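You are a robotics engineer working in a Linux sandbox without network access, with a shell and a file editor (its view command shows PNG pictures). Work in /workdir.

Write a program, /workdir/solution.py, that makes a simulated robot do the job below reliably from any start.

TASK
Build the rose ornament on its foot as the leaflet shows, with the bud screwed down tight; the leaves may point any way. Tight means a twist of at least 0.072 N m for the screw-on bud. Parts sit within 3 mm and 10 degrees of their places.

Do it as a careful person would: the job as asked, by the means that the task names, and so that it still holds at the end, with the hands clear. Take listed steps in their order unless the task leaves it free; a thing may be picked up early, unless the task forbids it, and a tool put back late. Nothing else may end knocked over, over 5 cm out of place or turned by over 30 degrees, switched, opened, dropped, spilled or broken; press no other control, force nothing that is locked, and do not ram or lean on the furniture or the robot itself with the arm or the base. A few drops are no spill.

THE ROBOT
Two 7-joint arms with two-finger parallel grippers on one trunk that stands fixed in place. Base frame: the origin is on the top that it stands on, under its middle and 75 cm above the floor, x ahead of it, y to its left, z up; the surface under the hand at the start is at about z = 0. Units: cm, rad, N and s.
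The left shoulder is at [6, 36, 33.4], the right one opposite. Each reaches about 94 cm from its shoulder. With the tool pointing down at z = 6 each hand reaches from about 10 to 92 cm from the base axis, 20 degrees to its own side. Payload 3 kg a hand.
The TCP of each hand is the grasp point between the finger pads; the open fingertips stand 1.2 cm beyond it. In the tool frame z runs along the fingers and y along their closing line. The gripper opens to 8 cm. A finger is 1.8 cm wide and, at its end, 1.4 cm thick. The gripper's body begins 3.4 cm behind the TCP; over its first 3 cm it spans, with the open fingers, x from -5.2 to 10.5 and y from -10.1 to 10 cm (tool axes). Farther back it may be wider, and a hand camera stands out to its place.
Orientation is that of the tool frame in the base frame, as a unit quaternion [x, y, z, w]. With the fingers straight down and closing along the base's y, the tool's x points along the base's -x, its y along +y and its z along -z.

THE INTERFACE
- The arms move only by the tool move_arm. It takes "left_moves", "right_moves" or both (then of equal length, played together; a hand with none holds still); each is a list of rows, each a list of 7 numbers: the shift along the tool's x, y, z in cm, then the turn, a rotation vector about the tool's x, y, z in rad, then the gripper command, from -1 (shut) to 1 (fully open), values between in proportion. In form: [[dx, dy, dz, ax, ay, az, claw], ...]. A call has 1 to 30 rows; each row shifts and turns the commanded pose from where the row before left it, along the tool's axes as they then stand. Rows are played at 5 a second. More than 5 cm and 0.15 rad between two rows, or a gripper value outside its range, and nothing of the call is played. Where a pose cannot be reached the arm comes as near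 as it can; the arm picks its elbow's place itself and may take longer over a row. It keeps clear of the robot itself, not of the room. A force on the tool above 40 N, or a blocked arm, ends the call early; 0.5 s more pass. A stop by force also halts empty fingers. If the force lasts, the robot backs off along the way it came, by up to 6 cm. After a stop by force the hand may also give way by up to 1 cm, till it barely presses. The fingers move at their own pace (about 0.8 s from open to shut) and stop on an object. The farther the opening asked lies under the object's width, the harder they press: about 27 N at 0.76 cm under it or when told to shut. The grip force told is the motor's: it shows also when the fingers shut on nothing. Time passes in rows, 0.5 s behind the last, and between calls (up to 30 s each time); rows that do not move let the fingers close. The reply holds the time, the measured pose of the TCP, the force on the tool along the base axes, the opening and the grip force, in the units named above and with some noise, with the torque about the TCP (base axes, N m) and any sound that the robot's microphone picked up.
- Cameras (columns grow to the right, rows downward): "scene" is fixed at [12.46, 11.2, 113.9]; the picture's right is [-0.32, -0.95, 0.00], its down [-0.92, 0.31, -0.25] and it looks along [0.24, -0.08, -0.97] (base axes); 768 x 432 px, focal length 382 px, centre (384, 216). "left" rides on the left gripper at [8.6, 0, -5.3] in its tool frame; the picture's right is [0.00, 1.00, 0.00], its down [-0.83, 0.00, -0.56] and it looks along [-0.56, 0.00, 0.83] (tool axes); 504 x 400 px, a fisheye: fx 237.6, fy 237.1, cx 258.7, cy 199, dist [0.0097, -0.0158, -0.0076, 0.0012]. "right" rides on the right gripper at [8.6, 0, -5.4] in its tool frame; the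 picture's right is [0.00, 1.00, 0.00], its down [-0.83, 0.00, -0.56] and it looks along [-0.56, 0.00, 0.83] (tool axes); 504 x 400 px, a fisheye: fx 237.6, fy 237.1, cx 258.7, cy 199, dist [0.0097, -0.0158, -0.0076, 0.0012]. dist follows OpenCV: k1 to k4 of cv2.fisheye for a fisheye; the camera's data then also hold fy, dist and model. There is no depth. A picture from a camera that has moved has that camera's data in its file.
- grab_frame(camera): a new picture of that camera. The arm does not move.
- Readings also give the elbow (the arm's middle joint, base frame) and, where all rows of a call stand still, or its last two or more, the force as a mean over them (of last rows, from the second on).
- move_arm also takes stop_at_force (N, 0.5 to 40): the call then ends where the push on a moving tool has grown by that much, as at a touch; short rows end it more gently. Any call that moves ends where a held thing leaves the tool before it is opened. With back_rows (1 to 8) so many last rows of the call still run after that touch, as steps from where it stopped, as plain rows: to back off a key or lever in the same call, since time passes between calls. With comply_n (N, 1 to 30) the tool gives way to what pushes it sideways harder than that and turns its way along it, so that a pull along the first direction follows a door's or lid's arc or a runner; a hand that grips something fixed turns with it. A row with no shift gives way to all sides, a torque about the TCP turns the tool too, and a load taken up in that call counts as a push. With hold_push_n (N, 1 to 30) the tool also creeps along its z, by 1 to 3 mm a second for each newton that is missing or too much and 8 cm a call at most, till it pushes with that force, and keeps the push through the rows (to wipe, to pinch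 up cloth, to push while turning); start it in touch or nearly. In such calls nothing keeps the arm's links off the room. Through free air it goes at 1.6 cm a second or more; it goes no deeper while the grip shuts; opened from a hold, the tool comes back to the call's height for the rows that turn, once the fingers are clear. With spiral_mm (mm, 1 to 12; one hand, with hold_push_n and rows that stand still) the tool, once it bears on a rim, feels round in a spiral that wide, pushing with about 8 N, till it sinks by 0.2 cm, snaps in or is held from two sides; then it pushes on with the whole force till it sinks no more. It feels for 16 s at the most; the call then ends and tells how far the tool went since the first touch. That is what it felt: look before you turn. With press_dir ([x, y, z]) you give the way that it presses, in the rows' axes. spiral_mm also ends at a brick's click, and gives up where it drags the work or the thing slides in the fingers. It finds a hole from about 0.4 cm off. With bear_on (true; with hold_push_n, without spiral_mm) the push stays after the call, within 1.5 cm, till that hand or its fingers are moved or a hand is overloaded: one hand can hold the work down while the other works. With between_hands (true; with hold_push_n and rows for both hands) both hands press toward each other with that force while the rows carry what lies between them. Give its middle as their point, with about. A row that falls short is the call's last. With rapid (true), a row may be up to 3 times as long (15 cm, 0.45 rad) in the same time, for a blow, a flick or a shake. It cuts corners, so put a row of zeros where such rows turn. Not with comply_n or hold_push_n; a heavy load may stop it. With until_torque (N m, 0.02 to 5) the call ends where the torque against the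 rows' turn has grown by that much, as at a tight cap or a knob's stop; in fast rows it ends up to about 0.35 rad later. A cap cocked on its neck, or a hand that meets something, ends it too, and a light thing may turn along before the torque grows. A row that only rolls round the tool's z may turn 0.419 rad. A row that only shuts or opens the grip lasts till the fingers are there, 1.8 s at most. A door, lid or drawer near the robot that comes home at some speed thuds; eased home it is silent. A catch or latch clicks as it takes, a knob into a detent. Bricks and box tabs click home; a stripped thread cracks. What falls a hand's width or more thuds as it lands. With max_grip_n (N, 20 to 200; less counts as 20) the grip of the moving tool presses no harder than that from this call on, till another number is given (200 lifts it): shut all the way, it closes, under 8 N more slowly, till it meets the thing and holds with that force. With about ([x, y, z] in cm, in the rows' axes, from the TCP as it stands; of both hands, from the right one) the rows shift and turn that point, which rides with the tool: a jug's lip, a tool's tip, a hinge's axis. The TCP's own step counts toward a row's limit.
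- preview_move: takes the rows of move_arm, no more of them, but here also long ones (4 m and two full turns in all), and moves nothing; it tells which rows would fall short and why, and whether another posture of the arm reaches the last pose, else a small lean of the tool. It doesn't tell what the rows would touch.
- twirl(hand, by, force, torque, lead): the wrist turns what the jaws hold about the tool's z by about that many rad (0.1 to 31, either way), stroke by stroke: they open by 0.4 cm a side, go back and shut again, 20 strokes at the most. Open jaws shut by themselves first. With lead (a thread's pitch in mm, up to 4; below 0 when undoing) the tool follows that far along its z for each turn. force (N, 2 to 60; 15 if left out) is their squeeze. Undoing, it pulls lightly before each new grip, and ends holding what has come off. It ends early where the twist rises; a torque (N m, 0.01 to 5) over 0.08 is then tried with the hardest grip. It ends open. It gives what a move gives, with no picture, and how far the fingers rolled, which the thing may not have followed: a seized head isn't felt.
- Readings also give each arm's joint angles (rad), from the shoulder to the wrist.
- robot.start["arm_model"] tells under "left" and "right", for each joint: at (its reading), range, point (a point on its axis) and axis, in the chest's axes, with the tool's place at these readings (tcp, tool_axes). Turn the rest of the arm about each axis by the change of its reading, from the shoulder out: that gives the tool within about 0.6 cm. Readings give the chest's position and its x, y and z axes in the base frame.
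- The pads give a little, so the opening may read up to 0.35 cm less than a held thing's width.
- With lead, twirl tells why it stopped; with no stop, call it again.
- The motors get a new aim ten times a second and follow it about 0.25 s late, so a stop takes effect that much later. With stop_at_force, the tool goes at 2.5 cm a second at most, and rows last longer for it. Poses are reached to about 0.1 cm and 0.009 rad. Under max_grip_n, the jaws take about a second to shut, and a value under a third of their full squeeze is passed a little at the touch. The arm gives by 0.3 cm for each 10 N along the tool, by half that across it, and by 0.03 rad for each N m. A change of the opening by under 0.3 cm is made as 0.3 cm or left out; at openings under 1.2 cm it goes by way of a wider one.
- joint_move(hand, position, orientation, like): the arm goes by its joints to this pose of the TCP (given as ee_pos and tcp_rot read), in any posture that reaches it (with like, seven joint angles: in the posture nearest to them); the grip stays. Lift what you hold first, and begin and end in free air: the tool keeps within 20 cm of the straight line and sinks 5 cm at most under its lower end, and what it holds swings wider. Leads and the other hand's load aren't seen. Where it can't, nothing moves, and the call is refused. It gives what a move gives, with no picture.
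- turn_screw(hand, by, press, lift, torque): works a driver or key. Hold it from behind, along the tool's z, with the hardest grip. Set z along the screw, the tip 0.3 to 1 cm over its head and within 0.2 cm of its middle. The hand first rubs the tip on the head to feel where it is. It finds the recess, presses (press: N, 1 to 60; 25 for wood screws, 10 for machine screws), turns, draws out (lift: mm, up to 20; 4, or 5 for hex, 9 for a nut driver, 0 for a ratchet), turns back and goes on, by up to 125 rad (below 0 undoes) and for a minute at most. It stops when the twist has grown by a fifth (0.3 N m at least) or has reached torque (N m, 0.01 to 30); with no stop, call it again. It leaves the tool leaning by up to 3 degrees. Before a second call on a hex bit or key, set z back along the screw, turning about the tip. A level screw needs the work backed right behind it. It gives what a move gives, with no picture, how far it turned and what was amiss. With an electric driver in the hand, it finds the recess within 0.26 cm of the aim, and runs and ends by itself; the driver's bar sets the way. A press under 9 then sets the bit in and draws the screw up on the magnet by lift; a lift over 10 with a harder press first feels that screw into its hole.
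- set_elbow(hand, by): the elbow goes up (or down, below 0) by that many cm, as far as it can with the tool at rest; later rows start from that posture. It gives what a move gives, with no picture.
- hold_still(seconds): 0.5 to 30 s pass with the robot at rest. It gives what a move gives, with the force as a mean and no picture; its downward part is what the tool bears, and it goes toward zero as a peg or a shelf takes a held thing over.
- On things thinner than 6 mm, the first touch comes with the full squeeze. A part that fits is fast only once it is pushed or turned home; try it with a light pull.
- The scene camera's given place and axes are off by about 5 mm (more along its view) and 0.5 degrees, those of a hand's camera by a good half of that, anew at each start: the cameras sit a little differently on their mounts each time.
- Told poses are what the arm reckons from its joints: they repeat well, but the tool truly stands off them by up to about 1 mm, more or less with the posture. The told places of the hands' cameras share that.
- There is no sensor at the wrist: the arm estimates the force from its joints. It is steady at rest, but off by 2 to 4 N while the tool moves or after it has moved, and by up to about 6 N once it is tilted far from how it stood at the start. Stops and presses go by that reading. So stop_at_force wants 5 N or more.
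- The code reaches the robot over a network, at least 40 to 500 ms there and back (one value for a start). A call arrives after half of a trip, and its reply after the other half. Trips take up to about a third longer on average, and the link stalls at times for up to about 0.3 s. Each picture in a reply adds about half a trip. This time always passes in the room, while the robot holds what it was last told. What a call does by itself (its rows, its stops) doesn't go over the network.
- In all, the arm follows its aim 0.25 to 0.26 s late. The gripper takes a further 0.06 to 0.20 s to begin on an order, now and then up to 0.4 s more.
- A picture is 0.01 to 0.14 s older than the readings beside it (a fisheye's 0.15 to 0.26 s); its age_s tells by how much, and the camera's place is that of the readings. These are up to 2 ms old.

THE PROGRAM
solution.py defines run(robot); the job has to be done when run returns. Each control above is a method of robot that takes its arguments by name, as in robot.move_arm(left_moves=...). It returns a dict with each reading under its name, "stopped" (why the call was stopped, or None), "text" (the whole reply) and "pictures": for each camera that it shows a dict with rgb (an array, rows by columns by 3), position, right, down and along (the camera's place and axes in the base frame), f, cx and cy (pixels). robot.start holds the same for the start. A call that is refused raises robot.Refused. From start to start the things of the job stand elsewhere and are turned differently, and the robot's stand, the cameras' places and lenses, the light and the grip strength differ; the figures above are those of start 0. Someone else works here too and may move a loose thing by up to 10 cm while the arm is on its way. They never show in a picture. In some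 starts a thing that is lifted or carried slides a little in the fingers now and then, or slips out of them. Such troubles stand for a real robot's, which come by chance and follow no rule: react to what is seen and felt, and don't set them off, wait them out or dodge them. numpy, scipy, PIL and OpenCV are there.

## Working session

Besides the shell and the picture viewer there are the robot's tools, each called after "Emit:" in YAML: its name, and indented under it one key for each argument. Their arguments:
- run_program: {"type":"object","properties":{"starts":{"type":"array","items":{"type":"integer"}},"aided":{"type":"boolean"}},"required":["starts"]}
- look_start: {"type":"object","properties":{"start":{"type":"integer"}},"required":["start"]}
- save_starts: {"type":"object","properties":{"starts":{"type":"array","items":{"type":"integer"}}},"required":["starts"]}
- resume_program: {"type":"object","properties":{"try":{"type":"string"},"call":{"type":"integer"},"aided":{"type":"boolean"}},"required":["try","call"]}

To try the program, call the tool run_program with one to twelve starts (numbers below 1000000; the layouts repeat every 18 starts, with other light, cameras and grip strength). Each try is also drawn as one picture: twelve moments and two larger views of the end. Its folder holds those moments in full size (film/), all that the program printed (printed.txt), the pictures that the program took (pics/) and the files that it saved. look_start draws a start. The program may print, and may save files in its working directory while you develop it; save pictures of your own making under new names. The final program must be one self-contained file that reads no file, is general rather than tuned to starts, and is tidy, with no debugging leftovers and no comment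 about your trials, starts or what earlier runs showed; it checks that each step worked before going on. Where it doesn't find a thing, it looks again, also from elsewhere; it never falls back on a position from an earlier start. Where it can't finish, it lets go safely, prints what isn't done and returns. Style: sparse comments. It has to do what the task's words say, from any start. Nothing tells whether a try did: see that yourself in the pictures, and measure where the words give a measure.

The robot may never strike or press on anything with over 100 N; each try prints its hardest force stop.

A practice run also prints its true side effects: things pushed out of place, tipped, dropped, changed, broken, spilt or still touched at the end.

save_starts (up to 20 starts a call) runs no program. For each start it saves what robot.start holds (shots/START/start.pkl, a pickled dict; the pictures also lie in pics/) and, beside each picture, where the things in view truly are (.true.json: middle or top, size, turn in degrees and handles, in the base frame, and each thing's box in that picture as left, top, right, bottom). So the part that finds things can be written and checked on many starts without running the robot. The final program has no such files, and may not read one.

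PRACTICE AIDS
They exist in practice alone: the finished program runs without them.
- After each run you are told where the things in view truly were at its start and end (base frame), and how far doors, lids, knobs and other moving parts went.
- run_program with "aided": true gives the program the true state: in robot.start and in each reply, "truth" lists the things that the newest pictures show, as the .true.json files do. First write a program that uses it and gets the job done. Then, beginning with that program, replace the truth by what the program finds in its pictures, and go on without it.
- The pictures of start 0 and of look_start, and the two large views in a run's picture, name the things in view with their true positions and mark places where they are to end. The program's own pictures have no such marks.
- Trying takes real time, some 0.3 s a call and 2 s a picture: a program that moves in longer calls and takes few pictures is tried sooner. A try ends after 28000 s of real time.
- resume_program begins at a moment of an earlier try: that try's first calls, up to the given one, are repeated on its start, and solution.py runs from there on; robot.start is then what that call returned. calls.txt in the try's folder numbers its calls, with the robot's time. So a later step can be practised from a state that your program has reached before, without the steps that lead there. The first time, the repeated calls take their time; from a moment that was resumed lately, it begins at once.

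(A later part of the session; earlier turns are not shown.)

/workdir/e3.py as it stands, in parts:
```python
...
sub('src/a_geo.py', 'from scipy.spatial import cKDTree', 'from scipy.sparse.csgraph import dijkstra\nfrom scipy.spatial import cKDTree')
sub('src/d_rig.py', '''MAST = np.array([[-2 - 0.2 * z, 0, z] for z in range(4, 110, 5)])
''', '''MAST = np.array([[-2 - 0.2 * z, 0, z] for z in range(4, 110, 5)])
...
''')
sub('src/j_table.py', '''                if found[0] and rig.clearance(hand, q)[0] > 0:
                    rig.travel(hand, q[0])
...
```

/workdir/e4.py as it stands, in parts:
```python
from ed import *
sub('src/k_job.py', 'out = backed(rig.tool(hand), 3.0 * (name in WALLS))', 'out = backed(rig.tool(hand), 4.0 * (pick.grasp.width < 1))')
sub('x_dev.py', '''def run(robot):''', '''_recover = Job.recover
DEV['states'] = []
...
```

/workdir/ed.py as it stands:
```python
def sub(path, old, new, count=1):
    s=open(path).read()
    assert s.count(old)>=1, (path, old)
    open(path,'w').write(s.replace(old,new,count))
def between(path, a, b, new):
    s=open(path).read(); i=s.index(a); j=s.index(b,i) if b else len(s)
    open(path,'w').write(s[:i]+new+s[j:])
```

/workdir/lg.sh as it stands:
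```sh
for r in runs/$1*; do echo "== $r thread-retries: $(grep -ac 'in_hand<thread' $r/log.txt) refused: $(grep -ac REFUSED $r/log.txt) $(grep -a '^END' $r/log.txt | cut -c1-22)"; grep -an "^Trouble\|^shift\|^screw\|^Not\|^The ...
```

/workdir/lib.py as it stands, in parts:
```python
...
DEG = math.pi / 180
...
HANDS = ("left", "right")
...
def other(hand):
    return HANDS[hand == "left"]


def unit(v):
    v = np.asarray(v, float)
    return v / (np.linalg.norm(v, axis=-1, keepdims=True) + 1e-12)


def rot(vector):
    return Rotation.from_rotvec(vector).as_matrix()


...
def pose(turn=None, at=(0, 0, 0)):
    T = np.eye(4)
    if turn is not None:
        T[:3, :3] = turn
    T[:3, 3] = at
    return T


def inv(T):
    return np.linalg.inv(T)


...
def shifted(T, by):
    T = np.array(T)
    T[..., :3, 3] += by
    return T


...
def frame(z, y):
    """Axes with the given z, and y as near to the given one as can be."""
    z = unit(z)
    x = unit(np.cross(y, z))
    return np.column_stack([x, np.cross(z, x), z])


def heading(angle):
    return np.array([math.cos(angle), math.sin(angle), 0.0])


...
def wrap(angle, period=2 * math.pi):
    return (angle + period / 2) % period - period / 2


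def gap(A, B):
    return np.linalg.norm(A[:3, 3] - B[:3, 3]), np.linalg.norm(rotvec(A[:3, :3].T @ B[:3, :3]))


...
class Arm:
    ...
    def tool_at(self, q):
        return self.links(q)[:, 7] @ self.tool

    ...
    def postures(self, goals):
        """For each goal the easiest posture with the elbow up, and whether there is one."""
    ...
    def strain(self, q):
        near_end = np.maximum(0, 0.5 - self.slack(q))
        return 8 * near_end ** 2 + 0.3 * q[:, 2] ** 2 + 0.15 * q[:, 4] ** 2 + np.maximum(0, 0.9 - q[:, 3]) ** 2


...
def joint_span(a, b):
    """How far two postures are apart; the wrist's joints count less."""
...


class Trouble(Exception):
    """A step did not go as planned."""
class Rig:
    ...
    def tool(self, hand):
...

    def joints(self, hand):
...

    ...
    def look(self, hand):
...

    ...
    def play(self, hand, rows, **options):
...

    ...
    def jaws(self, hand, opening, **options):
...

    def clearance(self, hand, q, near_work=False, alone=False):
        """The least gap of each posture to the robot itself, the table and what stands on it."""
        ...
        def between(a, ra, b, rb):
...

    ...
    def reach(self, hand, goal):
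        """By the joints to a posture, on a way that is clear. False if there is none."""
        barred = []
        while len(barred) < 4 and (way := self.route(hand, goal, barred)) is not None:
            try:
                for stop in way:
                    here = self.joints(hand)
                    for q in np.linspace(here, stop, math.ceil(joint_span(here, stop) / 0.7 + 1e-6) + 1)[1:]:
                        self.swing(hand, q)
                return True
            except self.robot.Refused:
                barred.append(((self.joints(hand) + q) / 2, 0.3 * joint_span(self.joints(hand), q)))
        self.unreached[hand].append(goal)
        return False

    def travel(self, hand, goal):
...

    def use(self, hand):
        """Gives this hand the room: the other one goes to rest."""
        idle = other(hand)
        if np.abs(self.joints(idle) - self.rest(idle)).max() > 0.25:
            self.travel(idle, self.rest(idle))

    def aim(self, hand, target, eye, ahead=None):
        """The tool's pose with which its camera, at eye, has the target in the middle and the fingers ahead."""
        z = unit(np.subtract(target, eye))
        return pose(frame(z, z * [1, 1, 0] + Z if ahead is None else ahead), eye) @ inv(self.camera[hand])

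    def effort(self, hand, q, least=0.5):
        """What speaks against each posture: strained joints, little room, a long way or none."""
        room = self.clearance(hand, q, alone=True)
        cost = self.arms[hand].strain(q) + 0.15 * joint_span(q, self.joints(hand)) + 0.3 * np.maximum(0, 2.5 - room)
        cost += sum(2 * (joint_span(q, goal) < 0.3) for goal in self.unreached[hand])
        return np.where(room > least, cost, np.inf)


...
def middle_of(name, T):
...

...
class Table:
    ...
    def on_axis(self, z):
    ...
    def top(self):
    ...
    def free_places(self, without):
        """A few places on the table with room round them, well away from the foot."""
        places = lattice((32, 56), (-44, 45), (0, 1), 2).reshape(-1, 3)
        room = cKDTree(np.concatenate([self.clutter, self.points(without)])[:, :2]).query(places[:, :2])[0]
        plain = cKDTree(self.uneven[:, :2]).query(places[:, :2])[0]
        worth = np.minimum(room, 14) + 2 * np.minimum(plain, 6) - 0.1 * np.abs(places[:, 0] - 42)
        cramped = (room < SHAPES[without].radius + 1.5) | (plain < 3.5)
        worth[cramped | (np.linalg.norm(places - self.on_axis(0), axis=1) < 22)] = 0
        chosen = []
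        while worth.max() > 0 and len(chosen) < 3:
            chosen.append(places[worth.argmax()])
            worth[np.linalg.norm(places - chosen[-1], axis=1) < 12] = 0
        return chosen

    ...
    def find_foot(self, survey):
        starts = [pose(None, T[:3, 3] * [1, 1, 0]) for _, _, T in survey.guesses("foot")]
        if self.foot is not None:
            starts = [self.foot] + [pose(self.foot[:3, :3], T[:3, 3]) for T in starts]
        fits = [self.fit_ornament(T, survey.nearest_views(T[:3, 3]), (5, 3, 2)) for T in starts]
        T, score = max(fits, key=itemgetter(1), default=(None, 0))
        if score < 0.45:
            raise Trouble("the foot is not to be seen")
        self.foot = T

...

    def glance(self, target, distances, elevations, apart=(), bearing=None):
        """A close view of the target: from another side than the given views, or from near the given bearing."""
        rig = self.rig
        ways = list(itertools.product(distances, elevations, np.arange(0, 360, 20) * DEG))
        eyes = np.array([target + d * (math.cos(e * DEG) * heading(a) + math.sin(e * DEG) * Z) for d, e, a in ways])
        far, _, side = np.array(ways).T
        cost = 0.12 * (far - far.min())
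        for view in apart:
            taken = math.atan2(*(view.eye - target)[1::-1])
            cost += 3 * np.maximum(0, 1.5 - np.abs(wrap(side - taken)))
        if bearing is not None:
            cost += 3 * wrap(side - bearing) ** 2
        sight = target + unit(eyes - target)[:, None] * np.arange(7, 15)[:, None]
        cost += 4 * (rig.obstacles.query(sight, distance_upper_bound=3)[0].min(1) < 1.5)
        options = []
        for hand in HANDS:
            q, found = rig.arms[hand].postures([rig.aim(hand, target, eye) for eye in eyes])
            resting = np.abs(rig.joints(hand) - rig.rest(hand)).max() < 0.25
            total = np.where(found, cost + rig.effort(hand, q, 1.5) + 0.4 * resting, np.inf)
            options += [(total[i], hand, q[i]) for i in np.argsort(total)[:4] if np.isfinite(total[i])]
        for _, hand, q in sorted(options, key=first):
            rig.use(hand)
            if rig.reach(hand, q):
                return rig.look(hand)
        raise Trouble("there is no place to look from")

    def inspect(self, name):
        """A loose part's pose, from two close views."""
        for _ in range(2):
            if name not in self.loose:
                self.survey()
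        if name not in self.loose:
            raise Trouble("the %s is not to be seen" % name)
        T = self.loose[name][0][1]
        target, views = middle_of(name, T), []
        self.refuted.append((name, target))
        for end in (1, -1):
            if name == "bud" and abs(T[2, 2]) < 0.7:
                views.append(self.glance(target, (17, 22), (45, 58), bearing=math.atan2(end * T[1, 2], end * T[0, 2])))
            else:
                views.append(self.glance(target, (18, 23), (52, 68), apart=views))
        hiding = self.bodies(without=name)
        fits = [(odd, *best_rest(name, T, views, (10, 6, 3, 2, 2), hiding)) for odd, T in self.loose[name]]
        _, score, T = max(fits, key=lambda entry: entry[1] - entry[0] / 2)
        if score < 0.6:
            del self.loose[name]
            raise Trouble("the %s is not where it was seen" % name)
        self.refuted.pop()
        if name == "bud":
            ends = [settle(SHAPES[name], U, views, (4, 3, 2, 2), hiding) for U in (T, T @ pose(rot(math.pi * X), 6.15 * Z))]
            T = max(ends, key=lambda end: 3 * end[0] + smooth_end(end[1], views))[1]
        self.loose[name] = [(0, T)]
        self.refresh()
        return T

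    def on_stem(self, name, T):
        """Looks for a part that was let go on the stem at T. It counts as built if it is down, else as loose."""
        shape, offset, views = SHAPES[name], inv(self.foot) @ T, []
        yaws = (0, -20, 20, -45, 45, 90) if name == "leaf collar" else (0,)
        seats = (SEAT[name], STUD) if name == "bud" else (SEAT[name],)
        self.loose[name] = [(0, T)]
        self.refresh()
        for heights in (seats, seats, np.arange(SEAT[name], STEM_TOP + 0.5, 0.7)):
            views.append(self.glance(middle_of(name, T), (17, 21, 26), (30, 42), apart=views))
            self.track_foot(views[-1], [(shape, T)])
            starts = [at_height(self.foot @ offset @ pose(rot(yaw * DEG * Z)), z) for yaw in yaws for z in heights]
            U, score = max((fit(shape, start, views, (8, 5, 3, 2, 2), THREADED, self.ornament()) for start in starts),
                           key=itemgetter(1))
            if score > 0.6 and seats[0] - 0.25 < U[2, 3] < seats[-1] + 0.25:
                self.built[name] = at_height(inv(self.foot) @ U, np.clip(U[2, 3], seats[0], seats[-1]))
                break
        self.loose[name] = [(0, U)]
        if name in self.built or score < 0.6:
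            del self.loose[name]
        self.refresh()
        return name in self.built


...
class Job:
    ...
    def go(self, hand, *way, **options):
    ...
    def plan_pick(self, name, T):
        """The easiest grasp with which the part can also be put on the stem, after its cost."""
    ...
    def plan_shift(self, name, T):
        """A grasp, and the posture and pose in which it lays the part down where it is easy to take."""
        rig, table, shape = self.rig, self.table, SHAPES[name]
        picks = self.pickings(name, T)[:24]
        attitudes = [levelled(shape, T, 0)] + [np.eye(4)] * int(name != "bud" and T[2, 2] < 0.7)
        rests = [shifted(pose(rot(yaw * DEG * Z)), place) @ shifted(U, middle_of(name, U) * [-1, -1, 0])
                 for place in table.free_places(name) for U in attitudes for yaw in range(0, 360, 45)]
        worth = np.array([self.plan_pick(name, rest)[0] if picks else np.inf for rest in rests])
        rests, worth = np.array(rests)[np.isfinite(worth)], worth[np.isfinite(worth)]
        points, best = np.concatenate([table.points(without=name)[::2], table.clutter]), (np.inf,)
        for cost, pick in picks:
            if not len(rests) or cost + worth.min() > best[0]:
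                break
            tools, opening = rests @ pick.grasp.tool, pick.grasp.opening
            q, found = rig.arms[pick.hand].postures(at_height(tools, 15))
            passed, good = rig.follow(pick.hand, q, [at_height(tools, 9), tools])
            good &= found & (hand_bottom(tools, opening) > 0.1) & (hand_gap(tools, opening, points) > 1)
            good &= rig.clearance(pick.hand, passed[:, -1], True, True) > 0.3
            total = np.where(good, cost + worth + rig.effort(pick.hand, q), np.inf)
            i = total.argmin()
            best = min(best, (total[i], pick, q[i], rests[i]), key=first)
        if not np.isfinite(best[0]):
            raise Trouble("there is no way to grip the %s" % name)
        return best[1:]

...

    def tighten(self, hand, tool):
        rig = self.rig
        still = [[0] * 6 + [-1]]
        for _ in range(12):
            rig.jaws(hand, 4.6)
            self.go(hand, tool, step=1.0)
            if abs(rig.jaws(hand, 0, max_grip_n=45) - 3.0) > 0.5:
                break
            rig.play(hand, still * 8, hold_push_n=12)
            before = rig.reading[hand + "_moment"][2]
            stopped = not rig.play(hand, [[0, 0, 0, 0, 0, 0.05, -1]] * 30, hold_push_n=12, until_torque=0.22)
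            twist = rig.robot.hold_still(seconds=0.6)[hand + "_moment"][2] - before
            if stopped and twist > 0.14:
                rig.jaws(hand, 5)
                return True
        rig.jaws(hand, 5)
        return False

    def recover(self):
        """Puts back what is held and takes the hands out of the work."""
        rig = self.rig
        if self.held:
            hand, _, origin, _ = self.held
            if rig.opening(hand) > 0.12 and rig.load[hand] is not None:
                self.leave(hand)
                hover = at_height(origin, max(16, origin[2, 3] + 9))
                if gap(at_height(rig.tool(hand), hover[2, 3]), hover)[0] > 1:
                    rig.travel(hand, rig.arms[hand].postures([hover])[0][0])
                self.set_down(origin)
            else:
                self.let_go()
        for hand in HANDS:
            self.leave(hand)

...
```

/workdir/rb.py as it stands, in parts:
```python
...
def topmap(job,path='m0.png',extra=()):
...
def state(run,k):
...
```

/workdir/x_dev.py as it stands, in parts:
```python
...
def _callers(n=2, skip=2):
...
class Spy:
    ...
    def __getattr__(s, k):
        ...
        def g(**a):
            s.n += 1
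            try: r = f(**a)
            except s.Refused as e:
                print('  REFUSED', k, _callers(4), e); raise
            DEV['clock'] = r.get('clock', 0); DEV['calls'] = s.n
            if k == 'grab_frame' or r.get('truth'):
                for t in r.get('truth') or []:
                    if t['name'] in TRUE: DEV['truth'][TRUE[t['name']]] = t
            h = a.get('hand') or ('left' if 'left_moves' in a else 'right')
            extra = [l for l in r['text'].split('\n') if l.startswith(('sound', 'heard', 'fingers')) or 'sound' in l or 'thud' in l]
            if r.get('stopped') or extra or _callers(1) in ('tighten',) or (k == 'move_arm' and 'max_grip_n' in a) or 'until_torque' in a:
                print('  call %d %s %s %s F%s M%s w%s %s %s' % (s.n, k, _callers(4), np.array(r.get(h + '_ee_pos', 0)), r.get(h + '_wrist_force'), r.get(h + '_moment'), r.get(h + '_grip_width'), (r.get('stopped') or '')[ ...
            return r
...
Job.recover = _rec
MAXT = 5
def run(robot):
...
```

View /workdir/m0.png

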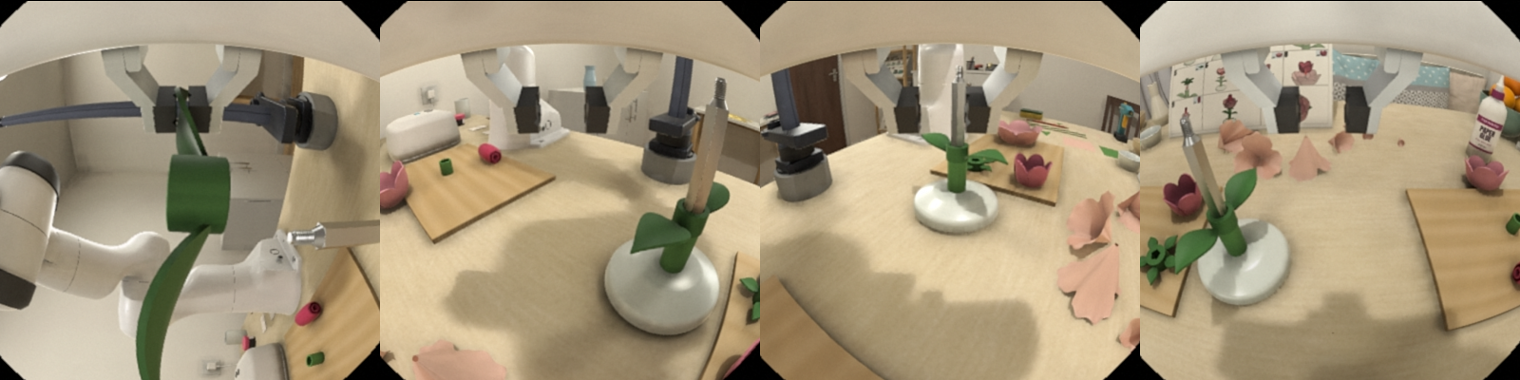

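```bash
cd /workdir && cat > e5.py <<'EOF'
from ed import *
between('src/j_table.py', '    def glance(self', '    def inspect(self', '''    def lookout(self, target, distances, elevations, apart, bearing):
        """The best place for a camera: its cost, the hand and the posture."""
        rig = self.rig
        ways = list(itertools.product(distances, elevations, np.arange(0, 360, 20) * DEG))
        eyes = np.array([target + d * (math.cos(e * DEG) * heading(a) + math.sin(e * DEG) * Z) for d, e, a in ways])
        far, _, side = np.array(ways).T
        cost = 0.12 * (far - far.min())
        cost += 0.15 * np.maximum(0, self.top() + 5 - eyes[:, 2]) * (np.linalg.norm(eyes - self.on_axis(18), axis=1) < 25)
        for view in apart:
            taken = math.atan2(*(view.eye - target)[1::-1])
            cost += 3 * np.maximum(0, 1.5 - np.abs(wrap(side - taken)))
        if bearing is not None:
            cost += 3 * wrap(side - bearing) ** 2
        sight = target + unit(eyes - target)[:, None] * np.arange(7, 15)[:, None]
        cost += 4 * (rig.obstacles.query(sight, distance_upper_bound=3)[0].min(1) < 1.5)
        options = []
        for hand in HANDS:
            q, found = rig.arms[hand].postures([rig.aim(hand, target, eye) for eye in eyes])
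            total = np.where(found, cost + rig.effort(hand, q, 1.2) + 0.4 * rig.resting(hand), np.inf)
            options.append((total.min(), hand, q[total.argmin()]))
        return min(options, key=first)

    def glance(self, target, distances, elevations, apart=(), bearing=None):
        """A close view of the target: from another side than the given views, or from near the given bearing."""
        for ways in [(distances, elevations)] * 2 + [((20, 26, 34), (35, 50, 65, 80))] * 3:
            cost, hand, q = self.lookout(target, *ways, apart, bearing)
            if np.isfinite(cost):
                self.rig.use(hand)
                if self.rig.reach(hand, q):
                    return self.rig.look(hand)
        raise Trouble("there is no place to look from")

''')
between('src/d_rig.py', '    def use(self', '    def aim(self', '''    def resting(self, hand):
        return np.abs(self.joints(hand) - self.rest(hand)).max() < 0.25

    def use(self, hand):
        """Gives this hand the room: the other one goes to rest."""
        if not self.resting(other(hand)):
            self.travel(other(hand), self.rest(other(hand)))

''')
sub('src/d_rig.py', '''        cost = self.arms[hand].strain(q) + 0.15 * joint_span(q, self.joints(hand)) + 0.3 * np.maximum(0, 2.5 - room)
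        cost += sum(2 * (joint_span(q, goal) < 0.3) for goal in self.unreached[hand])
''', '''        cost = self.arms[hand].strain(q) + 0.15 * joint_span(q, self.joints(hand)) + np.interp(room, (0, 3, 5.5), (1.5, 0.5, 0))
        cost += sum(4 * (joint_span(q, goal) < 0.3) for goal in self.unreached[hand])
''')
sub('src/d_rig.py', 'while len(barred) < 4 and', 'while len(barred) < 3 and')
sub('src/j_table.py', '(17, 21, 26), (30, 42), apart=views', '(20, 24, 28), (30, 42), apart=views')
sub('src/j_table.py', '''        if score < 0.45:
            raise Trouble("the foot is not where it was seen")''', '''        if score < 0.38:
            raise Trouble("the foot is not where it was seen")''')
# set-down places come with a cost
sub('src/j_table.py', '''"""A few places on the table with room round them, well away from the foot."""''', '''"""A few places on the table with room round them, well away from the foot, each after its cost."""''')
sub('src/j_table.py', '''            chosen.append(places[worth.argmax()])
            worth[np.linalg.norm(places - chosen[-1], axis=1) < 12] = 0''', '''            place = places[worth.argmax()]
            chosen.append((0.25 * (26 - worth.max()), place))
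            worth[np.linalg.norm(places - place, axis=1) < 12] = 0''')
between('src/k_job.py', '        rests = [shifted(pose(rot(yaw', '        points, best = np.concatenate', '''        options = []
        for (cost, place), U, yaw in itertools.product(table.free_places(name), attitudes, range(0, 360, 45)):
            rest = pose(rot(yaw * DEG * Z), place) @ shifted(U, middle_of(name, U) * [-1, -1, 0])
            options.append((cost + self.plan_pick(name, rest)[0] if picks else np.inf, rest))
        worth = np.array([cost for cost, _ in options if np.isfinite(cost)])
        rests = np.array([rest for cost, rest in options if np.isfinite(cost)])
''')
between('src/k_job.py', '    def tighten(self', '    def recover(self', '''    def tighten(self, hand, tool):
        """True once a fresh grip meets the full twist as soon as it turns."""
        rig, tight = self.rig, False
        for _ in range(12):
            self.go(hand, tool, step=1.0)
            if abs(rig.jaws(hand, 0, max_grip_n=45) - 3.0) < 0.5:
                rig.play(hand, [[0] * 6 + [-1]] * 8, hold_push_n=12)
                rig.play(hand, [[0, 0, 0, 0, 0, 0.04, -1]] * 30, hold_push_n=12, until_torque=0.2)
                tight = "torque" in (rig.reading["stopped"] or "") and gap(rig.tool(hand), tool)[1] < 0.18
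            rig.jaws(hand, 4.8)
            if tight:
                break
        return tight

''')
sub('x_dev.py', '''                print('  REFUSED', k, _callers(4), e); raise''', '''                print('  REFUSED', k, _callers(4), e, a.get('hand'), np.array(a.get('like', 0)), np.array(a.get('position', 0))); raise''')
sub('x_dev.py', "h = a.get('hand') or ('left' if 'left_moves' in a else 'right')", "h = s.h = a.get('hand') or ('left' if 'left_moves' in a else 'right' if 'right_moves' in a else getattr(s, 'h', 'left'))")
sub('x_dev.py', "MAXT = 5", "MAXT = 7")
EOF
python3 e5.py; ./mk.sh; python3 t12.py | cut -c1-190 | head -4; cat lib.py x_dev.py > solution.py
```

```text
[-0.17 -0.98 -0.  ]
GOAL right [-0.22 -0.47  0.    2.88  0.19  1.06 -2.78] [ 32.57 -39.25  19.89] self 13.1 twin 40.2 twinbase 56.8 mast 21.5 table 18.6 obst 1.2(link 7 r4.0)
right [ 36.5  -20.27  37.93] [ 0.36 -0.5   0.03  2.41  0.15  1.49 -2.61] self 22.8 twin 43.7 twinbase 49.1 mast 23.9 table 36.6 obst 8.3(link 7 r2.8)
right [27.66  8.93 42.  ] [ 0.97 -0.08  0.08  1.91  0.17  1.5  -2.46] self 35.3 twin 16.6 twinbase 22.3 mast 22.4 table 40.8 obst 17.0(link 7 r2.8)
```

```bash
cd /workdir && cat > t12.py <<'EOF'
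from rb import *
job=state('024_start57',6); t=job.table; rig=job.rig
T=t.loose['bud'][0][1]; target=middle_of('bud',T)
for h in HANDS:
  for d,e in ((17,45),(22,58),(26,65)):
    eyes=[target+d*(math.cos(e*DEG)*heading(a*DEG)+math.sin(e*DEG)*Z) for a in range(0,360,20)]
    q,f=rig.arms[h].postures([rig.aim(h,target,e) for e in eyes])
    print(h,d,e,' '.join('%4.1f'%c if ok else '  - ' for c,ok in zip(rig.clearance(h,q,alone=True),f)))
topmap(job)
EOF
python3 t12.py
```

```text
left 17 45 -6.9 -5.7 -4.5 -3.1 -2.2 -3.8 -5.6 -8.0 -10.3 -12.4 -12.7 -10.9 -9.7 -11.5 -12.6 -11.4 -9.8 -8.3
left 22 58 -6.0 -5.2 -4.6 -4.5 -5.2 -6.0 -6.8 -7.7 -8.4 -8.8 -8.9 -9.4 -7.8 -7.3 -8.6 -8.3 -7.6 -6.8
left 26 65 -5.1 -5.1 -5.2 -5.5 -5.8 -6.7 -7.3 -7.1 -7.4 -7.6 -8.1 -8.5 -7.1 -7.3 -7.0 -6.0 -5.5 -5.2
right 17 45   -    -    -    -    -    -    -    -    -    -    -    -    -    -    -    -    -    - 
right 22 58   -    -    -    -    -    -    -    -    -    -    -    -    -    -    -    -    -    - 
right 26 65   -    -    -    -    -    -    -    -    -    -    -    -    -    -    -    -    -    - 
```

```bash
cd /workdir && cat > e6.py <<'EOF'
from ed import *
sub('src/j_table.py', '''        ways = list(itertools.product(distances, elevations, np.arange(0, 360, 20) * DEG))
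        eyes = np.array([target + d * (math.cos(e * DEG) * heading(a) + math.sin(e * DEG) * Z) for d, e, a in ways])
        far, _, side = np.array(ways).T
        cost = 0.12 * (far - far.min())
''', '''        ways = list(itertools.product(distances, elevations, np.arange(0, 360, 20) * DEG, (1, -1)))
        eyes = np.array([target + d * (math.cos(e * DEG) * heading(a) + math.sin(e * DEG) * Z) for d, e, a, _ in ways])
        far, _, side, upright = np.array(ways).T
        tools = {hand: [rig.aim(hand, target, eye, up * Z) for eye, up in zip(eyes, upright)] for hand in HANDS}
        cost = 0.12 * (far - far.min()) + 0.5 * (upright < 0)
''')
sub('src/j_table.py', 'postures([rig.aim(hand, target, eye) for eye in eyes])', 'postures([rig.aim(hand, target, eye, up * Z) for eye, up in zip(eyes, upright)])')
sub('src/j_table.py', '''        tools = {hand: [rig.aim(hand, target, eye, up * Z) for eye, up in zip(eyes, upright)] for hand in HANDS}
''', '')
between('src/d_rig.py', '    def aim(self', '    def effort(self', '''    def aim(self, hand, target, eye, ahead):
        """The tool's pose with which its camera, at eye, has the target in the middle and the fingers ahead."""
        return pose(frame(np.subtract(target, eye), ahead), eye) @ inv(self.camera[hand])

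''')
EOF
python3 e6.py; ./mk.sh; cat > t12.py <<'EOF'
from rb import *
import time
job=state('024_start57',6); t=job.table; rig=job.rig
T=t.loose['bud'][0][1]; target=middle_of('bud',T)
for b in (0,90,180,270):
    t0=time.time(); c,h,q=t.lookout(target,(17,22),(45,58),(),b*DEG)
    P=rig.arms[h].tool_at(q)[0]; print(b,round(c,2),h,q,P[:3,3],(P@rig.camera[h])[:3,3]-target,rig.clearance(h,[q],alone=True),round(time.time()-t0,2))
print(job.plan_pick('bud',T)[0]); t0=time.time(); p=job.plan_shift('bud',T); print(p[0].hand,p[0].grasp.kind,p[2][:3,3],time.time()-t0)
EOF
python3 t12.py;  cat lib.py x_dev.py > solution.py
```

```text
0 1.98 left [0.99 0.91 0.   1.55 1.13 1.39 0.67] [ 26.02 -25.34   6.91] [ 8.47  3.08 14.42] [4.11] 0.36
90 1.71 right [ 1.3   0.35 -0.    2.66 -0.43  1.27 -0.06] [ 17.67 -20.54   6.79] [-1.56  8.87 14.42] [1.55] 0.34
180 7.47 right [ 1.3   0.35 -0.    2.66 -0.43  1.27 -0.06] [ 17.67 -20.54   6.79] [-1.56  8.87 14.42] [1.55] 0.35
270 12.68 left [0.99 0.91 0.   1.55 1.13 1.39 0.67] [ 26.02 -25.34   6.91] [ 8.47  3.08 14.42] [4.11] 0.34
inf
right ends [ 29.42 -27.81   1.61] 17.988054513931274
```

Emit:
run_program:
  starts: [55,56,57,58,59,61]
  aided: true

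```text
start 55: the program ran to its end; ended at 803 s after 446 calls; force stops 0; side effects: none; picture: runs/026_start55/film.png
truly, at the start (base frame, cm): ornament foot middle [23.7, -1.8, 8.7], turned -3.0 degrees; long stem sleeve middle [19.1, 26.2, 2.9], turned -174.0 degrees; leaf collar middle [21.0, -31.9, 1.9], turned -81.0 degrees; short stem sleeve middle [18.9, -43.3, 2.2], turned -10.0 degrees; sepal star middle [21.1, 13.6, 1.7], turned -59.0 degrees; large petal cup middle [30.9, 34.0, 3.2], turned -125.0 degrees; medium petal cup middle [35.5, -36.1, 3.1], turned 170.0 degrees; small petal cup middle [33.5, 12.5, 2.9], turned 130.0 degrees; screw-on bud middle [27.3, -16.6, 2.5], turned -75.0 degrees; glue nozzle middle [48.0, -34.5, 16.9], turned to 120.0 degrees (shut 0.0, open 120.0); glue bottle collar middle [48.0, -34.5, 15.0], turned -128.0 degrees; narrow two-petal cone middle [57.2, -6.9, 0.7], its own corners [[54.7, -7.4, 1.5], [54.6, -7.5, 0.9], [57.1, -9.5, 1.1], [58.5, -5.5, 0.4]], 100% lying open; one-petal cone middle [54.0, -10.1, 0.6], its own corners [[52.4, -8.9, 1.3], [52.3, -11.1, 1.1], [55.7, -10.3, 0.2], [55.7, -9.9, 0.2]], 84% lying open; wide two-petal cone middle [49.6, -3.6, 1.1], its own corners [[46.6, -2.8, 2.3], [48.6, -6.3, 0.1], [49.7, -7.0, 1.5], [51.4, -2.1, 0.4]], 47% lying open; paper bud middle [52.0, -16.9, 0.4], its own corners [[50.4, -15.8, 0.5], [50.2, -17.2, 0.5], [53.5, -17.5, 0.2], [53.6, -17.1, 0.2]], 100% lying open; narrow three-petal cone middle [42.9, 1.4, 2.7], its own corners [[40.3, 4.3, 0.2], [41.7, -2.4, 0.2], [45.4, -1.4, 0.2], [46.0, 4.1, 0.1]], 67% lying open
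truly, at the end (base frame, cm): ornament foot middle [17.9, 0.6, 8.7], turned -3.0 degrees; long stem sleeve middle [17.9, 0.6, 4.8], turned -121.0 degrees; leaf collar middle [21.0, -31.9, 1.9], turned -81.0 degrees; short stem sleeve middle [18.9, -43.3, 2.2], turned -10.0 degrees; sepal star middle [21.1, 13.6, 1.7], turned -59.0 degrees; large petal cup middle [30.9, 34.0, 3.2], turned -125.0 degrees; medium petal cup middle [35.5, -36.1, 3.1], turned 170.0 degrees; small petal cup middle [33.5, 12.5, 2.9], turned 130.0 degrees; screw-on bud middle [27.3, -16.6, 2.5], turned -75.0 degrees; parts board middle [26.2, -28.5, 0.5], turned -90.0 degrees; glue bottle collar middle [48.0, -34.5, 15.0], turned -128.0 degrees; glue nozzle middle [48.0, -34.5, 16.9], turned to 120.0 degrees (shut 0.0, open 120.0); glue bottle middle [48.0, -34.5, 7.8], turned -128.0 degrees; thirty second key middle [20.7, -55.9, 9.9], slid to -0.0 (shut 0.0, open 0.2); gel swatch tile middle [4.0, -50.0, 0.2], turned -90.0 degrees; nail lamp middle [24.8, -56.4, 5.0], turned -90.0 degrees
truly, parts that move: glue nozzle turns from 0 (shut) to 120 (open) degrees: 120 at the start, 120 to 120 on the way, 120 at the end; thirty second key slides from 0 (shut) to 2 (open) mm: -0 at the start, -0 to -0 on the way, -0 at the end; sixty second key slides from 0 (shut) to 2 (open) mm: -0 at the start, -0 to -0 on the way, -0 at the end

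start 56: the program ran to its end; ended at 1030 s after 472 calls; force stops 0; side effects: none; picture: runs/026_start56/film.png
truly, at the start (base frame, cm): ornament foot middle [21.6, 0.0, 8.7], turned -44.0 degrees; long stem sleeve middle [23.8, 32.7, 2.9], turned 138.0 degrees; leaf collar middle [25.6, -20.4, 1.9], turned 2.0 degrees; short stem sleeve middle [25.1, -29.6, 2.2], turned -90.0 degrees; sepal star middle [19.8, 15.6, 1.7], turned 131.0 degrees; large petal cup middle [35.2, 37.0, 3.2], turned -22.0 degrees; medium petal cup middle [35.4, -37.4, 3.1], turned -163.0 degrees; small petal cup middle [38.3, 20.7, 2.4], turned -105.0 degrees; screw-on bud middle [27.2, -12.5, 2.0], turned 42.0 degrees; glue nozzle middle [48.0, -34.5, 16.9], turned to 120.0 degrees (shut 0.0, open 120.0); glue bottle collar middle [48.0, -34.5, 15.0], turned -128.0 degrees; bird house ornament middle [50.9, -60.7, 13.8], turned -144.0 degrees; oval sign middle [50.0, -59.5, 9.1], turned -144.0 degrees; orange middle [64.7, -52.6, 10.6], turned -41.0 degrees; glue bottle middle [48.0, -34.5, 7.8], turned -128.0 degrees; orange middle [67.4, -59.1, 16.4], turned -90.0 degrees
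truly, at the end (base frame, cm): ornament foot middle [21.5, -0.1, 8.7], turned -47.0 degrees; long stem sleeve middle [21.6, -0.1, 4.8], turned 163.0 degrees; leaf collar middle [21.5, -0.1, 7.8], turned -52.0 degrees; large petal cup middle [21.7, -0.2, 15.0], turned -121.0 degrees; medium petal cup middle [21.6, -0.2, 16.1], turned 23.0 degrees; small petal cup middle [21.5, -0.2, 17.1], turned 94.0 degrees; screw-on bud middle [21.5, -0.1, 19.4], turned -80.0 degrees
truly, parts that move: glue nozzle turns from 0 (shut) to 120 (open) degrees: 120 at the start, 120 to 120 on the way, 120 at the end; thirty second key slides from 0 (shut) to 2 (open) mm: -0 at the start, -0 to -0 on the way, -0 at the end; sixty second key slides from 0 (shut) to 2 (open) mm: -0 at the start, -0 to -0 on the way, -0 at the end

start 57: the program ran to its end; ended at 1445 s after 684 calls; force stops 0; side effects: none; picture: runs/026_start57/film.png
truly, at the start (base frame, cm): ornament foot middle [21.9, 1.0, 8.7], turned -95.0 degrees; long stem sleeve middle [35.6, 28.8, 2.9], turned 136.0 degrees; leaf collar middle [36.4, -11.0, 1.4], turned 20.0 degrees; short stem sleeve middle [27.4, -29.4, 2.2], turned -84.0 degrees; sepal star middle [22.5, 18.9, 1.7], turned -80.0 degrees; large petal cup middle [25.5, 39.5, 3.2], turned 7.0 degrees; medium petal cup middle [38.6, -29.1, 2.6], turned 86.0 degrees; small petal cup middle [31.9, 17.8, 2.9], turned 67.0 degrees; screw-on bud middle [19.0, -27.6, 2.5], turned -14.0 degrees; glue nozzle middle [48.0, -34.5, 16.9], turned to 120.0 degrees (shut 0.0, open 120.0); glue bottle collar middle [48.0, -34.5, 15.0], turned -128.0 degrees; glue bottle middle [48.0, -34.5, 7.8], turned -128.0 degrees; parts board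 middle [26.2, -28.5, 0.5], turned -90.0 degrees; narrow three-petal cone middle [42.9, 1.4, 2.7], its own corners [[40.3, 4.3, 0.2], [41.7, -2.4, 0.2], [45.4, -1.4, 0.2], [46.0, 4.1, 0.1]], 67% lying open; bird house ornament middle [50.9, -60.7, 13.8], turned -144.0 degrees; wide two-petal cone middle [49.6, -3.6, 1.1], its own corners [[46.6, -2.8, 2.3], [48.6, -6.3, 0.1], [49.7, -7.0, 1.5], [51.4, -2.1, 0.4]], 47% lying open
truly, at the end (base frame, cm): ornament foot middle [29.1, -0.1, 8.7], turned -105.0 degrees; long stem sleeve middle [29.1, -0.1, 4.8], turned -11.0 degrees; leaf collar middle [29.1, -0.1, 7.8], turned 21.0 degrees; short stem sleeve middle [29.1, -0.1, 9.8], turned -134.0 degrees; sepal star middle [28.8, -0.4, 11.9], turned -32.0 degrees; large petal cup middle [29.1, 0.1, 15.0], turned -32.0 degrees; medium petal cup middle [29.0, -0.2, 16.1], turned -33.0 degrees; small petal cup middle [29.0, -0.2, 17.1], turned 111.0 degrees; screw-on bud middle [29.1, -0.1, 19.4], turned 26.0 degrees
truly, parts that move: glue nozzle turns from 0 (shut) to 120 (open) degrees: 120 at the start, 120 to 120 on the way, 120 at the end; thirty second key slides from 0 (shut) to 2 (open) mm: -0 at the start, -0 to -0 on the way, -0 at the end; sixty second key slides from 0 (shut) to 2 (open) mm: -0 at the start, -0 to -0 on the way, -0 at the end

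start 58: the program did not end by itself; ended at 611 s after 393 calls; force stops 0; side effects: none; picture: runs/026_start58/film.png
truly, at the start (base frame, cm): ornament foot middle [29.3, 1.2, 8.7], turned -164.0 degrees; long stem sleeve middle [24.0, 40.9, 2.9], turned 23.0 degrees; leaf collar middle [21.9, -16.0, 1.9], turned 110.0 degrees; short stem sleeve middle [39.1, -23.8, 1.1], turned 81.0 degrees; sepal star middle [22.4, 19.2, 1.7], turned -85.0 degrees; large petal cup middle [34.8, 38.4, 3.2], turned -154.0 degrees; medium petal cup middle [31.2, -31.8, 3.1], turned -162.0 degrees; small petal cup middle [35.5, 19.4, 2.9], turned 116.0 degrees; screw-on bud middle [34.1, -14.3, 2.5], turned 114.0 degrees; glue nozzle middle [48.0, -34.5, 16.9], turned to 120.0 degrees (shut 0.0, open 120.0); glue bottle collar middle [48.0, -34.5, 15.0], turned -128.0 degrees; leaflet middle [66.8, 18.0, 13.3], turned -90.0 degrees; glue bottle middle [48.0, -34.5, 7.8], turned -128.0 degrees; bird house ornament middle [50.9, -60.7, 13.8], turned -144.0 degrees; orange middle [64.7, -52.6, 10.6], turned -41.0 degrees; oval sign middle [50.0, -59.5, 9.1], turned -144.0 degrees
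truly, at the end (base frame, cm): ornament foot middle [29.3, 1.2, 8.7], turned -164.0 degrees; long stem sleeve middle [29.3, 1.1, 4.8], turned 105.0 degrees; leaf collar middle [29.4, 1.2, 7.8], turned -164.0 degrees; short stem sleeve middle [39.1, -23.8, 1.1], turned 81.0 degrees; sepal star middle [22.4, 19.2, 1.7], turned -85.0 degrees; large petal cup middle [34.8, 38.4, 3.2], turned -154.0 degrees; medium petal cup middle [31.2, -31.8, 3.1], turned -162.0 degrees; small petal cup middle [35.5, 19.4, 2.9], turned 116.0 degrees; screw-on bud middle [47.8, -23.8, 1.6], turned 174.0 degrees; narrow three-petal cone middle [42.9, 1.4, 2.7], its own corners [[40.3, 4.3, 0.2], [41.7, -2.4, 0.2], [45.4, -1.4, 0.2], [46.0, 4.1, 0.1]], 67% lying open; wide three-petal cone middle [43.2, 9.7, 1.8], its own corners [[39.7, 13.0, 1.6], [40.5, 5.7, 0.9], [42.3, 5.7, 3.0], [45.8, 10.3, 0.3]], 49% lying open; wide two-petal cone middle [49.6, -3.6, 1.1], its own corners [[46.6, -2.8, 2.3], [48.6, -6.3, 0.1], [49.7, -7.0, 1.5], [51.4, -2.1, 0.4]], 47% lying open; parts board middle [25.8, -25.8, 0.5], turned -96.0 degrees; one-petal cone middle [54.1, -10.0, 0.6], its own corners [[52.4, -8.9, 1.3], [52.3, -11.1, 1.1], [55.7, -10.3, 0.2], [55.7, -9.9, 0.2]], 84% lying open; flattened three-petal cone middle [50.9, 18.6, 1.2], its own corners [[50.1, 20.8, 0.1], [47.4, 15.8, 0.0], [56.0, 14.2, 0.5], [50.5, 20.8, 0.3]], 62% lying open; parts board middle [27.6, 29.6, 0.5], turned -95.0 degrees
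truly, parts that move: glue nozzle turns from 0 (shut) to 120 (open) degrees: 120 at the start, 120 to 120 on the way, 120 at the end; thirty second key slides from 0 (shut) to 2 (open) mm: -0 at the start, -0 to -0 on the way, -0 at the end; sixty second key slides from 0 (shut) to 2 (open) mm: -0 at the start, -0 to -0 on the way, -0 at the end

start 59: the program ran to its end; ended at 958 s after 482 calls; force stops 0; side effects: none; picture: runs/026_start59/film.png
truly, at the start (base frame, cm): ornament foot middle [25.4, -0.6, 8.7], turned 10.0 degrees; long stem sleeve middle [18.1, 38.9, 2.9], turned -67.0 degrees; leaf collar middle [18.0, -22.2, 1.9], turned 8.0 degrees; short stem sleeve middle [21.4, -33.1, 2.2], turned 31.0 degrees; sepal star middle [35.5, 22.8, 1.7], turned 108.0 degrees; large petal cup middle [32.9, 37.7, 3.2], turned -71.0 degrees; medium petal cup middle [34.9, -33.2, 3.1], turned -147.0 degrees; small petal cup middle [35.1, 11.9, 2.4], turned 101.0 degrees; screw-on bud middle [32.3, -10.4, 1.6], turned 126.0 degrees; glue nozzle middle [48.0, -34.5, 16.9], turned to 120.0 degrees (shut 0.0, open 120.0); glue bottle collar middle [48.0, -34.5, 15.0], turned -128.0 degrees; leaflet middle [66.8, 18.0, 13.3], turned -90.0 degrees; glue bottle middle [48.0, -34.5, 7.8], turned -128.0 degrees; wide three-petal cone middle [43.2, 9.7, 1.8], its own corners [[39.7, 13.0, 1.6], [40.5, 5.7, 0.9], [42.3, 5.7, 3.0], [45.8, 10.3, 0.3]], 49% lying open; flattened three-petal cone middle [50.9, 18.6, 1.2], its own corners [[50.1, 20.8, 0.1], [47.4, 15.8, 0.0], [56.0, 14.2, 0.5], [50.5, 20.8, 0.3]], 62% lying open; narrow three-petal cone middle [42.9, 1.4, 2.7], its own corners [[40.3, 4.3, 0.2], [41.7, -2.4, 0.2], [45.4,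 -1.4, 0.2], [46.0, 4.1, 0.1]], 67% lying open
truly, at the end (base frame, cm): ornament foot middle [25.4, -0.6, 8.7], turned 10.0 degrees; long stem sleeve middle [18.1, 38.9, 2.9], turned -67.0 degrees; leaf collar middle [18.0, -22.2, 1.9], turned 7.0 degrees; short stem sleeve middle [21.4, -33.1, 2.2], turned 31.0 degrees; sepal star middle [35.5, 22.8, 1.7], turned 108.0 degrees; large petal cup middle [24.7, 32.8, 3.2], turned -71.0 degrees; medium petal cup middle [34.9, -33.2, 3.1], turned -147.0 degrees; small petal cup middle [35.1, 11.9, 2.4], turned 101.0 degrees; screw-on bud middle [44.9, -24.2, 1.6], turned -9.0 degrees; paper calyx middle [23.8, 50.1, 1.7], its own corners [[21.7, 52.2, 0.0], [21.2, 48.7, 0.0], [24.4, 47.2, 0.0], [25.2, 52.8, 0.0]], 100% lying open; medium paper leaf middle [20.5, 60.0, 0.2], its own corners [[19.7, 63.7, 0.1], [18.5, 59.1, 0.8], [21.7, 57.2, 0.3], [22.5, 60.7, 0.8]], 100% lying open; large paper leaf middle [25.7, 58.5, 0.3], its own corners [[23.4, 59.2, 0.9], [24.4, 55.2, 0.3], [27.9, 57.6, 0.8], [26.5, 62.7, 0.1]], 100% lying open; small paper leaf middle [30.8, 59.5, 0.2], its own corners [[29.9, 62.6, 0.1], [29.2, 58.6, 0.7], [31.6, 56.4, 0.0], [32.5, 60.2, 0.7]], 100% lying open; parts board middle [26.2, 28.5, 0.5], turned -90.0 degrees; rose stem middle [33.0, 67.0, 0.2], turned 0.0 degrees; paper square middle [42.0, 56.0, 0.1], its own corners [[36.7, 60.6, 0.0], [37.4, 50.7, 0.1], [47.3, 51.4, 0.0], [46.6, 61.3, 0.1]], 100% lying open
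truly, parts that move: glue nozzle turns from 0 (shut) to 120 (open) degrees: 120 at the start, 120 to 120 on the way, 120 at the end; thirty second key slides from 0 (shut) to 2 (open) mm: -0 at the start, -0 to -0 on the way, -0 at the end; sixty second key slides from 0 (shut) to 2 (open) mm: -0 at the start, -0 to -0 on the way, -0 at the end; glue gun switch slides from 0 (shut) to 9 (open) mm: 0 at the start, 0 to 0 on the way, 0 at the end; glue gun trigger slides from 0 (shut) to 12 (open) mm: -0 at the start, -0 to -0 on the way, -0 at the end

start 61: the program ran to its end; ended at 1416 s after 660 calls; force stops 0; side effects: none; picture: runs/026_start61/film.png
truly, at the start (base frame, cm): ornament foot middle [29.2, -0.4, 8.7], turned -89.0 degrees; long stem sleeve middle [19.1, 36.6, 2.9], turned 30.0 degrees; leaf collar middle [21.9, -13.9, 1.9], turned -51.0 degrees; short stem sleeve middle [39.7, -28.2, 1.1], turned -85.0 degrees; sepal star middle [24.4, 15.3, 1.7], turned 7.0 degrees; large petal cup middle [35.0, 36.9, 3.2], turned -170.0 degrees; medium petal cup middle [24.1, -37.9, 3.1], turned -17.0 degrees; small petal cup middle [21.4, 28.3, 2.9], turned 150.0 degrees; screw-on bud middle [45.9, -11.5, 1.6], turned -167.0 degrees; glue nozzle middle [48.0, -34.5, 16.9], turned to 120.0 degrees (shut 0.0, open 120.0); bird house ornament middle [50.9, -60.7, 13.8], turned -144.0 degrees; glue bottle collar middle [48.0, -34.5, 15.0], turned -128.0 degrees; oval sign middle [50.0, -59.5, 9.1], turned -144.0 degrees; orange middle [64.7, -52.6, 10.6], turned -41.0 degrees; orange middle [67.4, -59.1, 16.4], turned -90.0 degrees; orange middle [63.7, -61.6, 10.0], turned 25.0 degrees
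truly, at the end (base frame, cm): ornament foot middle [29.1, -0.5, 8.7], turned -91.0 degrees; long stem sleeve middle [29.1, -0.6, 4.8], turned -71.0 degrees; leaf collar middle [29.1, -0.6, 7.8], turned 39.0 degrees; short stem sleeve middle [29.1, -0.5, 9.8], turned -124.0 degrees; sepal star middle [29.4, -0.7, 11.9], turned 52.0 degrees; large petal cup middle [29.2, -0.3, 15.0], turned -20.0 degrees; medium petal cup middle [29.0, -0.5, 16.1], turned -93.0 degrees; small petal cup middle [29.2, -0.6, 17.1], turned -164.0 degrees; screw-on bud middle [29.1, -0.5, 19.4], turned 122.0 degrees
truly, parts that move: glue nozzle turns from 0 (shut) to 120 (open) degrees: 120 at the start, 120 to 120 on the way, 120 at the end; thirty second key slides from 0 (shut) to 2 (open) mm: -0 at the start, -0 to -0 on the way, -0 at the end; sixty second key slides from 0 (shut) to 2 (open) mm: -0 at the start, -0 to -0 on the way, -0 at the end; glue gun trigger slides from 0 (shut) to 12 (open) mm: -0 at the start, -0 to -0 on the way, -0 at the end
```

```bash
cd /workdir; sed -i 's/\\|take bud//' lg.sh; ./lg.sh 026
```

```text
== runs/026_start55 thread-retries: 0 refused: 0 END t=0 cpu 93 {'foot'
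6:Trouble: the foot is not where it was seen
29:shift ['leaf collar']  t=0 call 145 cpu 28
31:Trouble: there is no way to grip the leaf collar
41:shift ['leaf collar']  t=0 call 197 cpu 39
43:Trouble: there is no way to grip the leaf collar
53:shift ['leaf collar']  t=0 call 246 cpu 49
55:Trouble: there is no way to grip the leaf collar
65:shift ['leaf collar']  t=0 call 297 cpu 60
67:Trouble: there is no way to grip the leaf collar
77:shift ['leaf collar']  t=0 call 344 cpu 71
79:Trouble: there is no way to grip the leaf collar
89:shift ['leaf collar']  t=0 call 393 cpu 82
91:Trouble: there is no way to grip the leaf collar
101:shift ['leaf collar']  t=0 call 446 cpu 93
103:Trouble: there is no way to grip the leaf collar
115:    if len(DEV['states']) > MAXT + 1: raise RuntimeError('too many troubles')
117:RuntimeError: too many troubles
== runs/026_start56 thread-retries: 0 refused: 0 END t=1030 cpu 83 {'fo
9:shift ['bud']  t=0 call 52 cpu 14
11:Trouble: there is no way to grip the bud
21:shift ['bud']  t=0 call 110 cpu 26
145:shift ['bud']  t=0 call 391 cpu 63
173:screw []  t=0 call 445 cpu 82
185:The rose is built and its bud is tight.
== runs/026_start57 thread-retries: 0 refused: 0 END t=1444 cpu 118 {'f
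8:Trouble: the long sleeve is not where it was seen
26:  call 126 move_arm play<jaws<let_go<put_on [21.87  1.07 14.43] w3.8  ['heard: thud']
158:Trouble: the leaf collar is not in its place
233:Trouble: the left arm was stopped: stopped (left hand): the held thing left the tool; the commanded pose is now the measured one
273:Trouble: the right hand did not get there: stopped in row 5 (right hand): the held thing left the tool; the commanded pose is now the me
327:screw []  t=0 call 608 cpu 108
333:Trouble: the right hand did not get there: None
335:Trouble: the right hand did not get there: None
348:screw []  t=0 call 660 cpu 116
358:The rose is built and its bud is tight.
== runs/026_start58 thread-retries: 2 refused: 0 
9:shift ['bud']  t=0 call 54 cpu 13
57:Trouble: the short sleeve is not where it was seen
70:Trouble: the short sleeve is not where it was seen
83:shift ['short sleeve']  t=0 call 268 cpu 51
85:Trouble: there is no way to grip the short sleeve
94:Trouble: the short sleeve is not where it was seen
== runs/026_start59 thread-retries: 0 refused: 0 END t=0 cpu 121 {'foot
9:shift ['bud']  t=0 call 51 cpu 16
23:shift ['long sleeve']  t=0 call 86 cpu 26
25:Trouble: there is no way to grip the long sleeve
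34:shift ['long sleeve']  t=0 call 142 cpu 39
36:Trouble: there is no way to grip the long sleeve
46:Trouble: the long sleeve is not where it was seen
55:shift ['long sleeve']  t=0 call 245 cpu 63
57:Trouble: there is no way to grip the long sleeve
66:shift ['long sleeve']  t=0 call 300 cpu 77
68:Trouble: there is no way to grip the long sleeve
78:Trouble: the long sleeve is not where it was seen
87:shift ['long sleeve']  t=0 call 397 cpu 100
89:Trouble: there is no way to grip the long sleeve
103:shift ['long sleeve']  t=0 call 482 cpu 120
105:Trouble: there is no way to grip the long sleeve
117:    if len(DEV['states']) > MAXT + 1: raise RuntimeError('too many troubles')
119:RuntimeError: too many troubles
== runs/026_start61 thread-retries: 4 refused: 0 END t=1416 cpu 114 {'f
45:shift ['short sleeve']  t=0 call 123 cpu 24
47:Trouble: there is no way to grip the short sleeve
89:Trouble: the short sleeve is not in its place
104:Trouble: the short sleeve is not where it was seen
119:Trouble: the short sleeve is not where it was seen
167:shift ['medium cup']  t=0 call 421 cpu 81
169:Trouble: there is no way to grip the medium cup
187:shift ['medium cup']  t=0 call 464 cpu 91
189:Trouble: there is no way to grip the medium cup
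266:screw []  t=0 call 632 cpu 113
279:The rose is built and its bud is tight.
```

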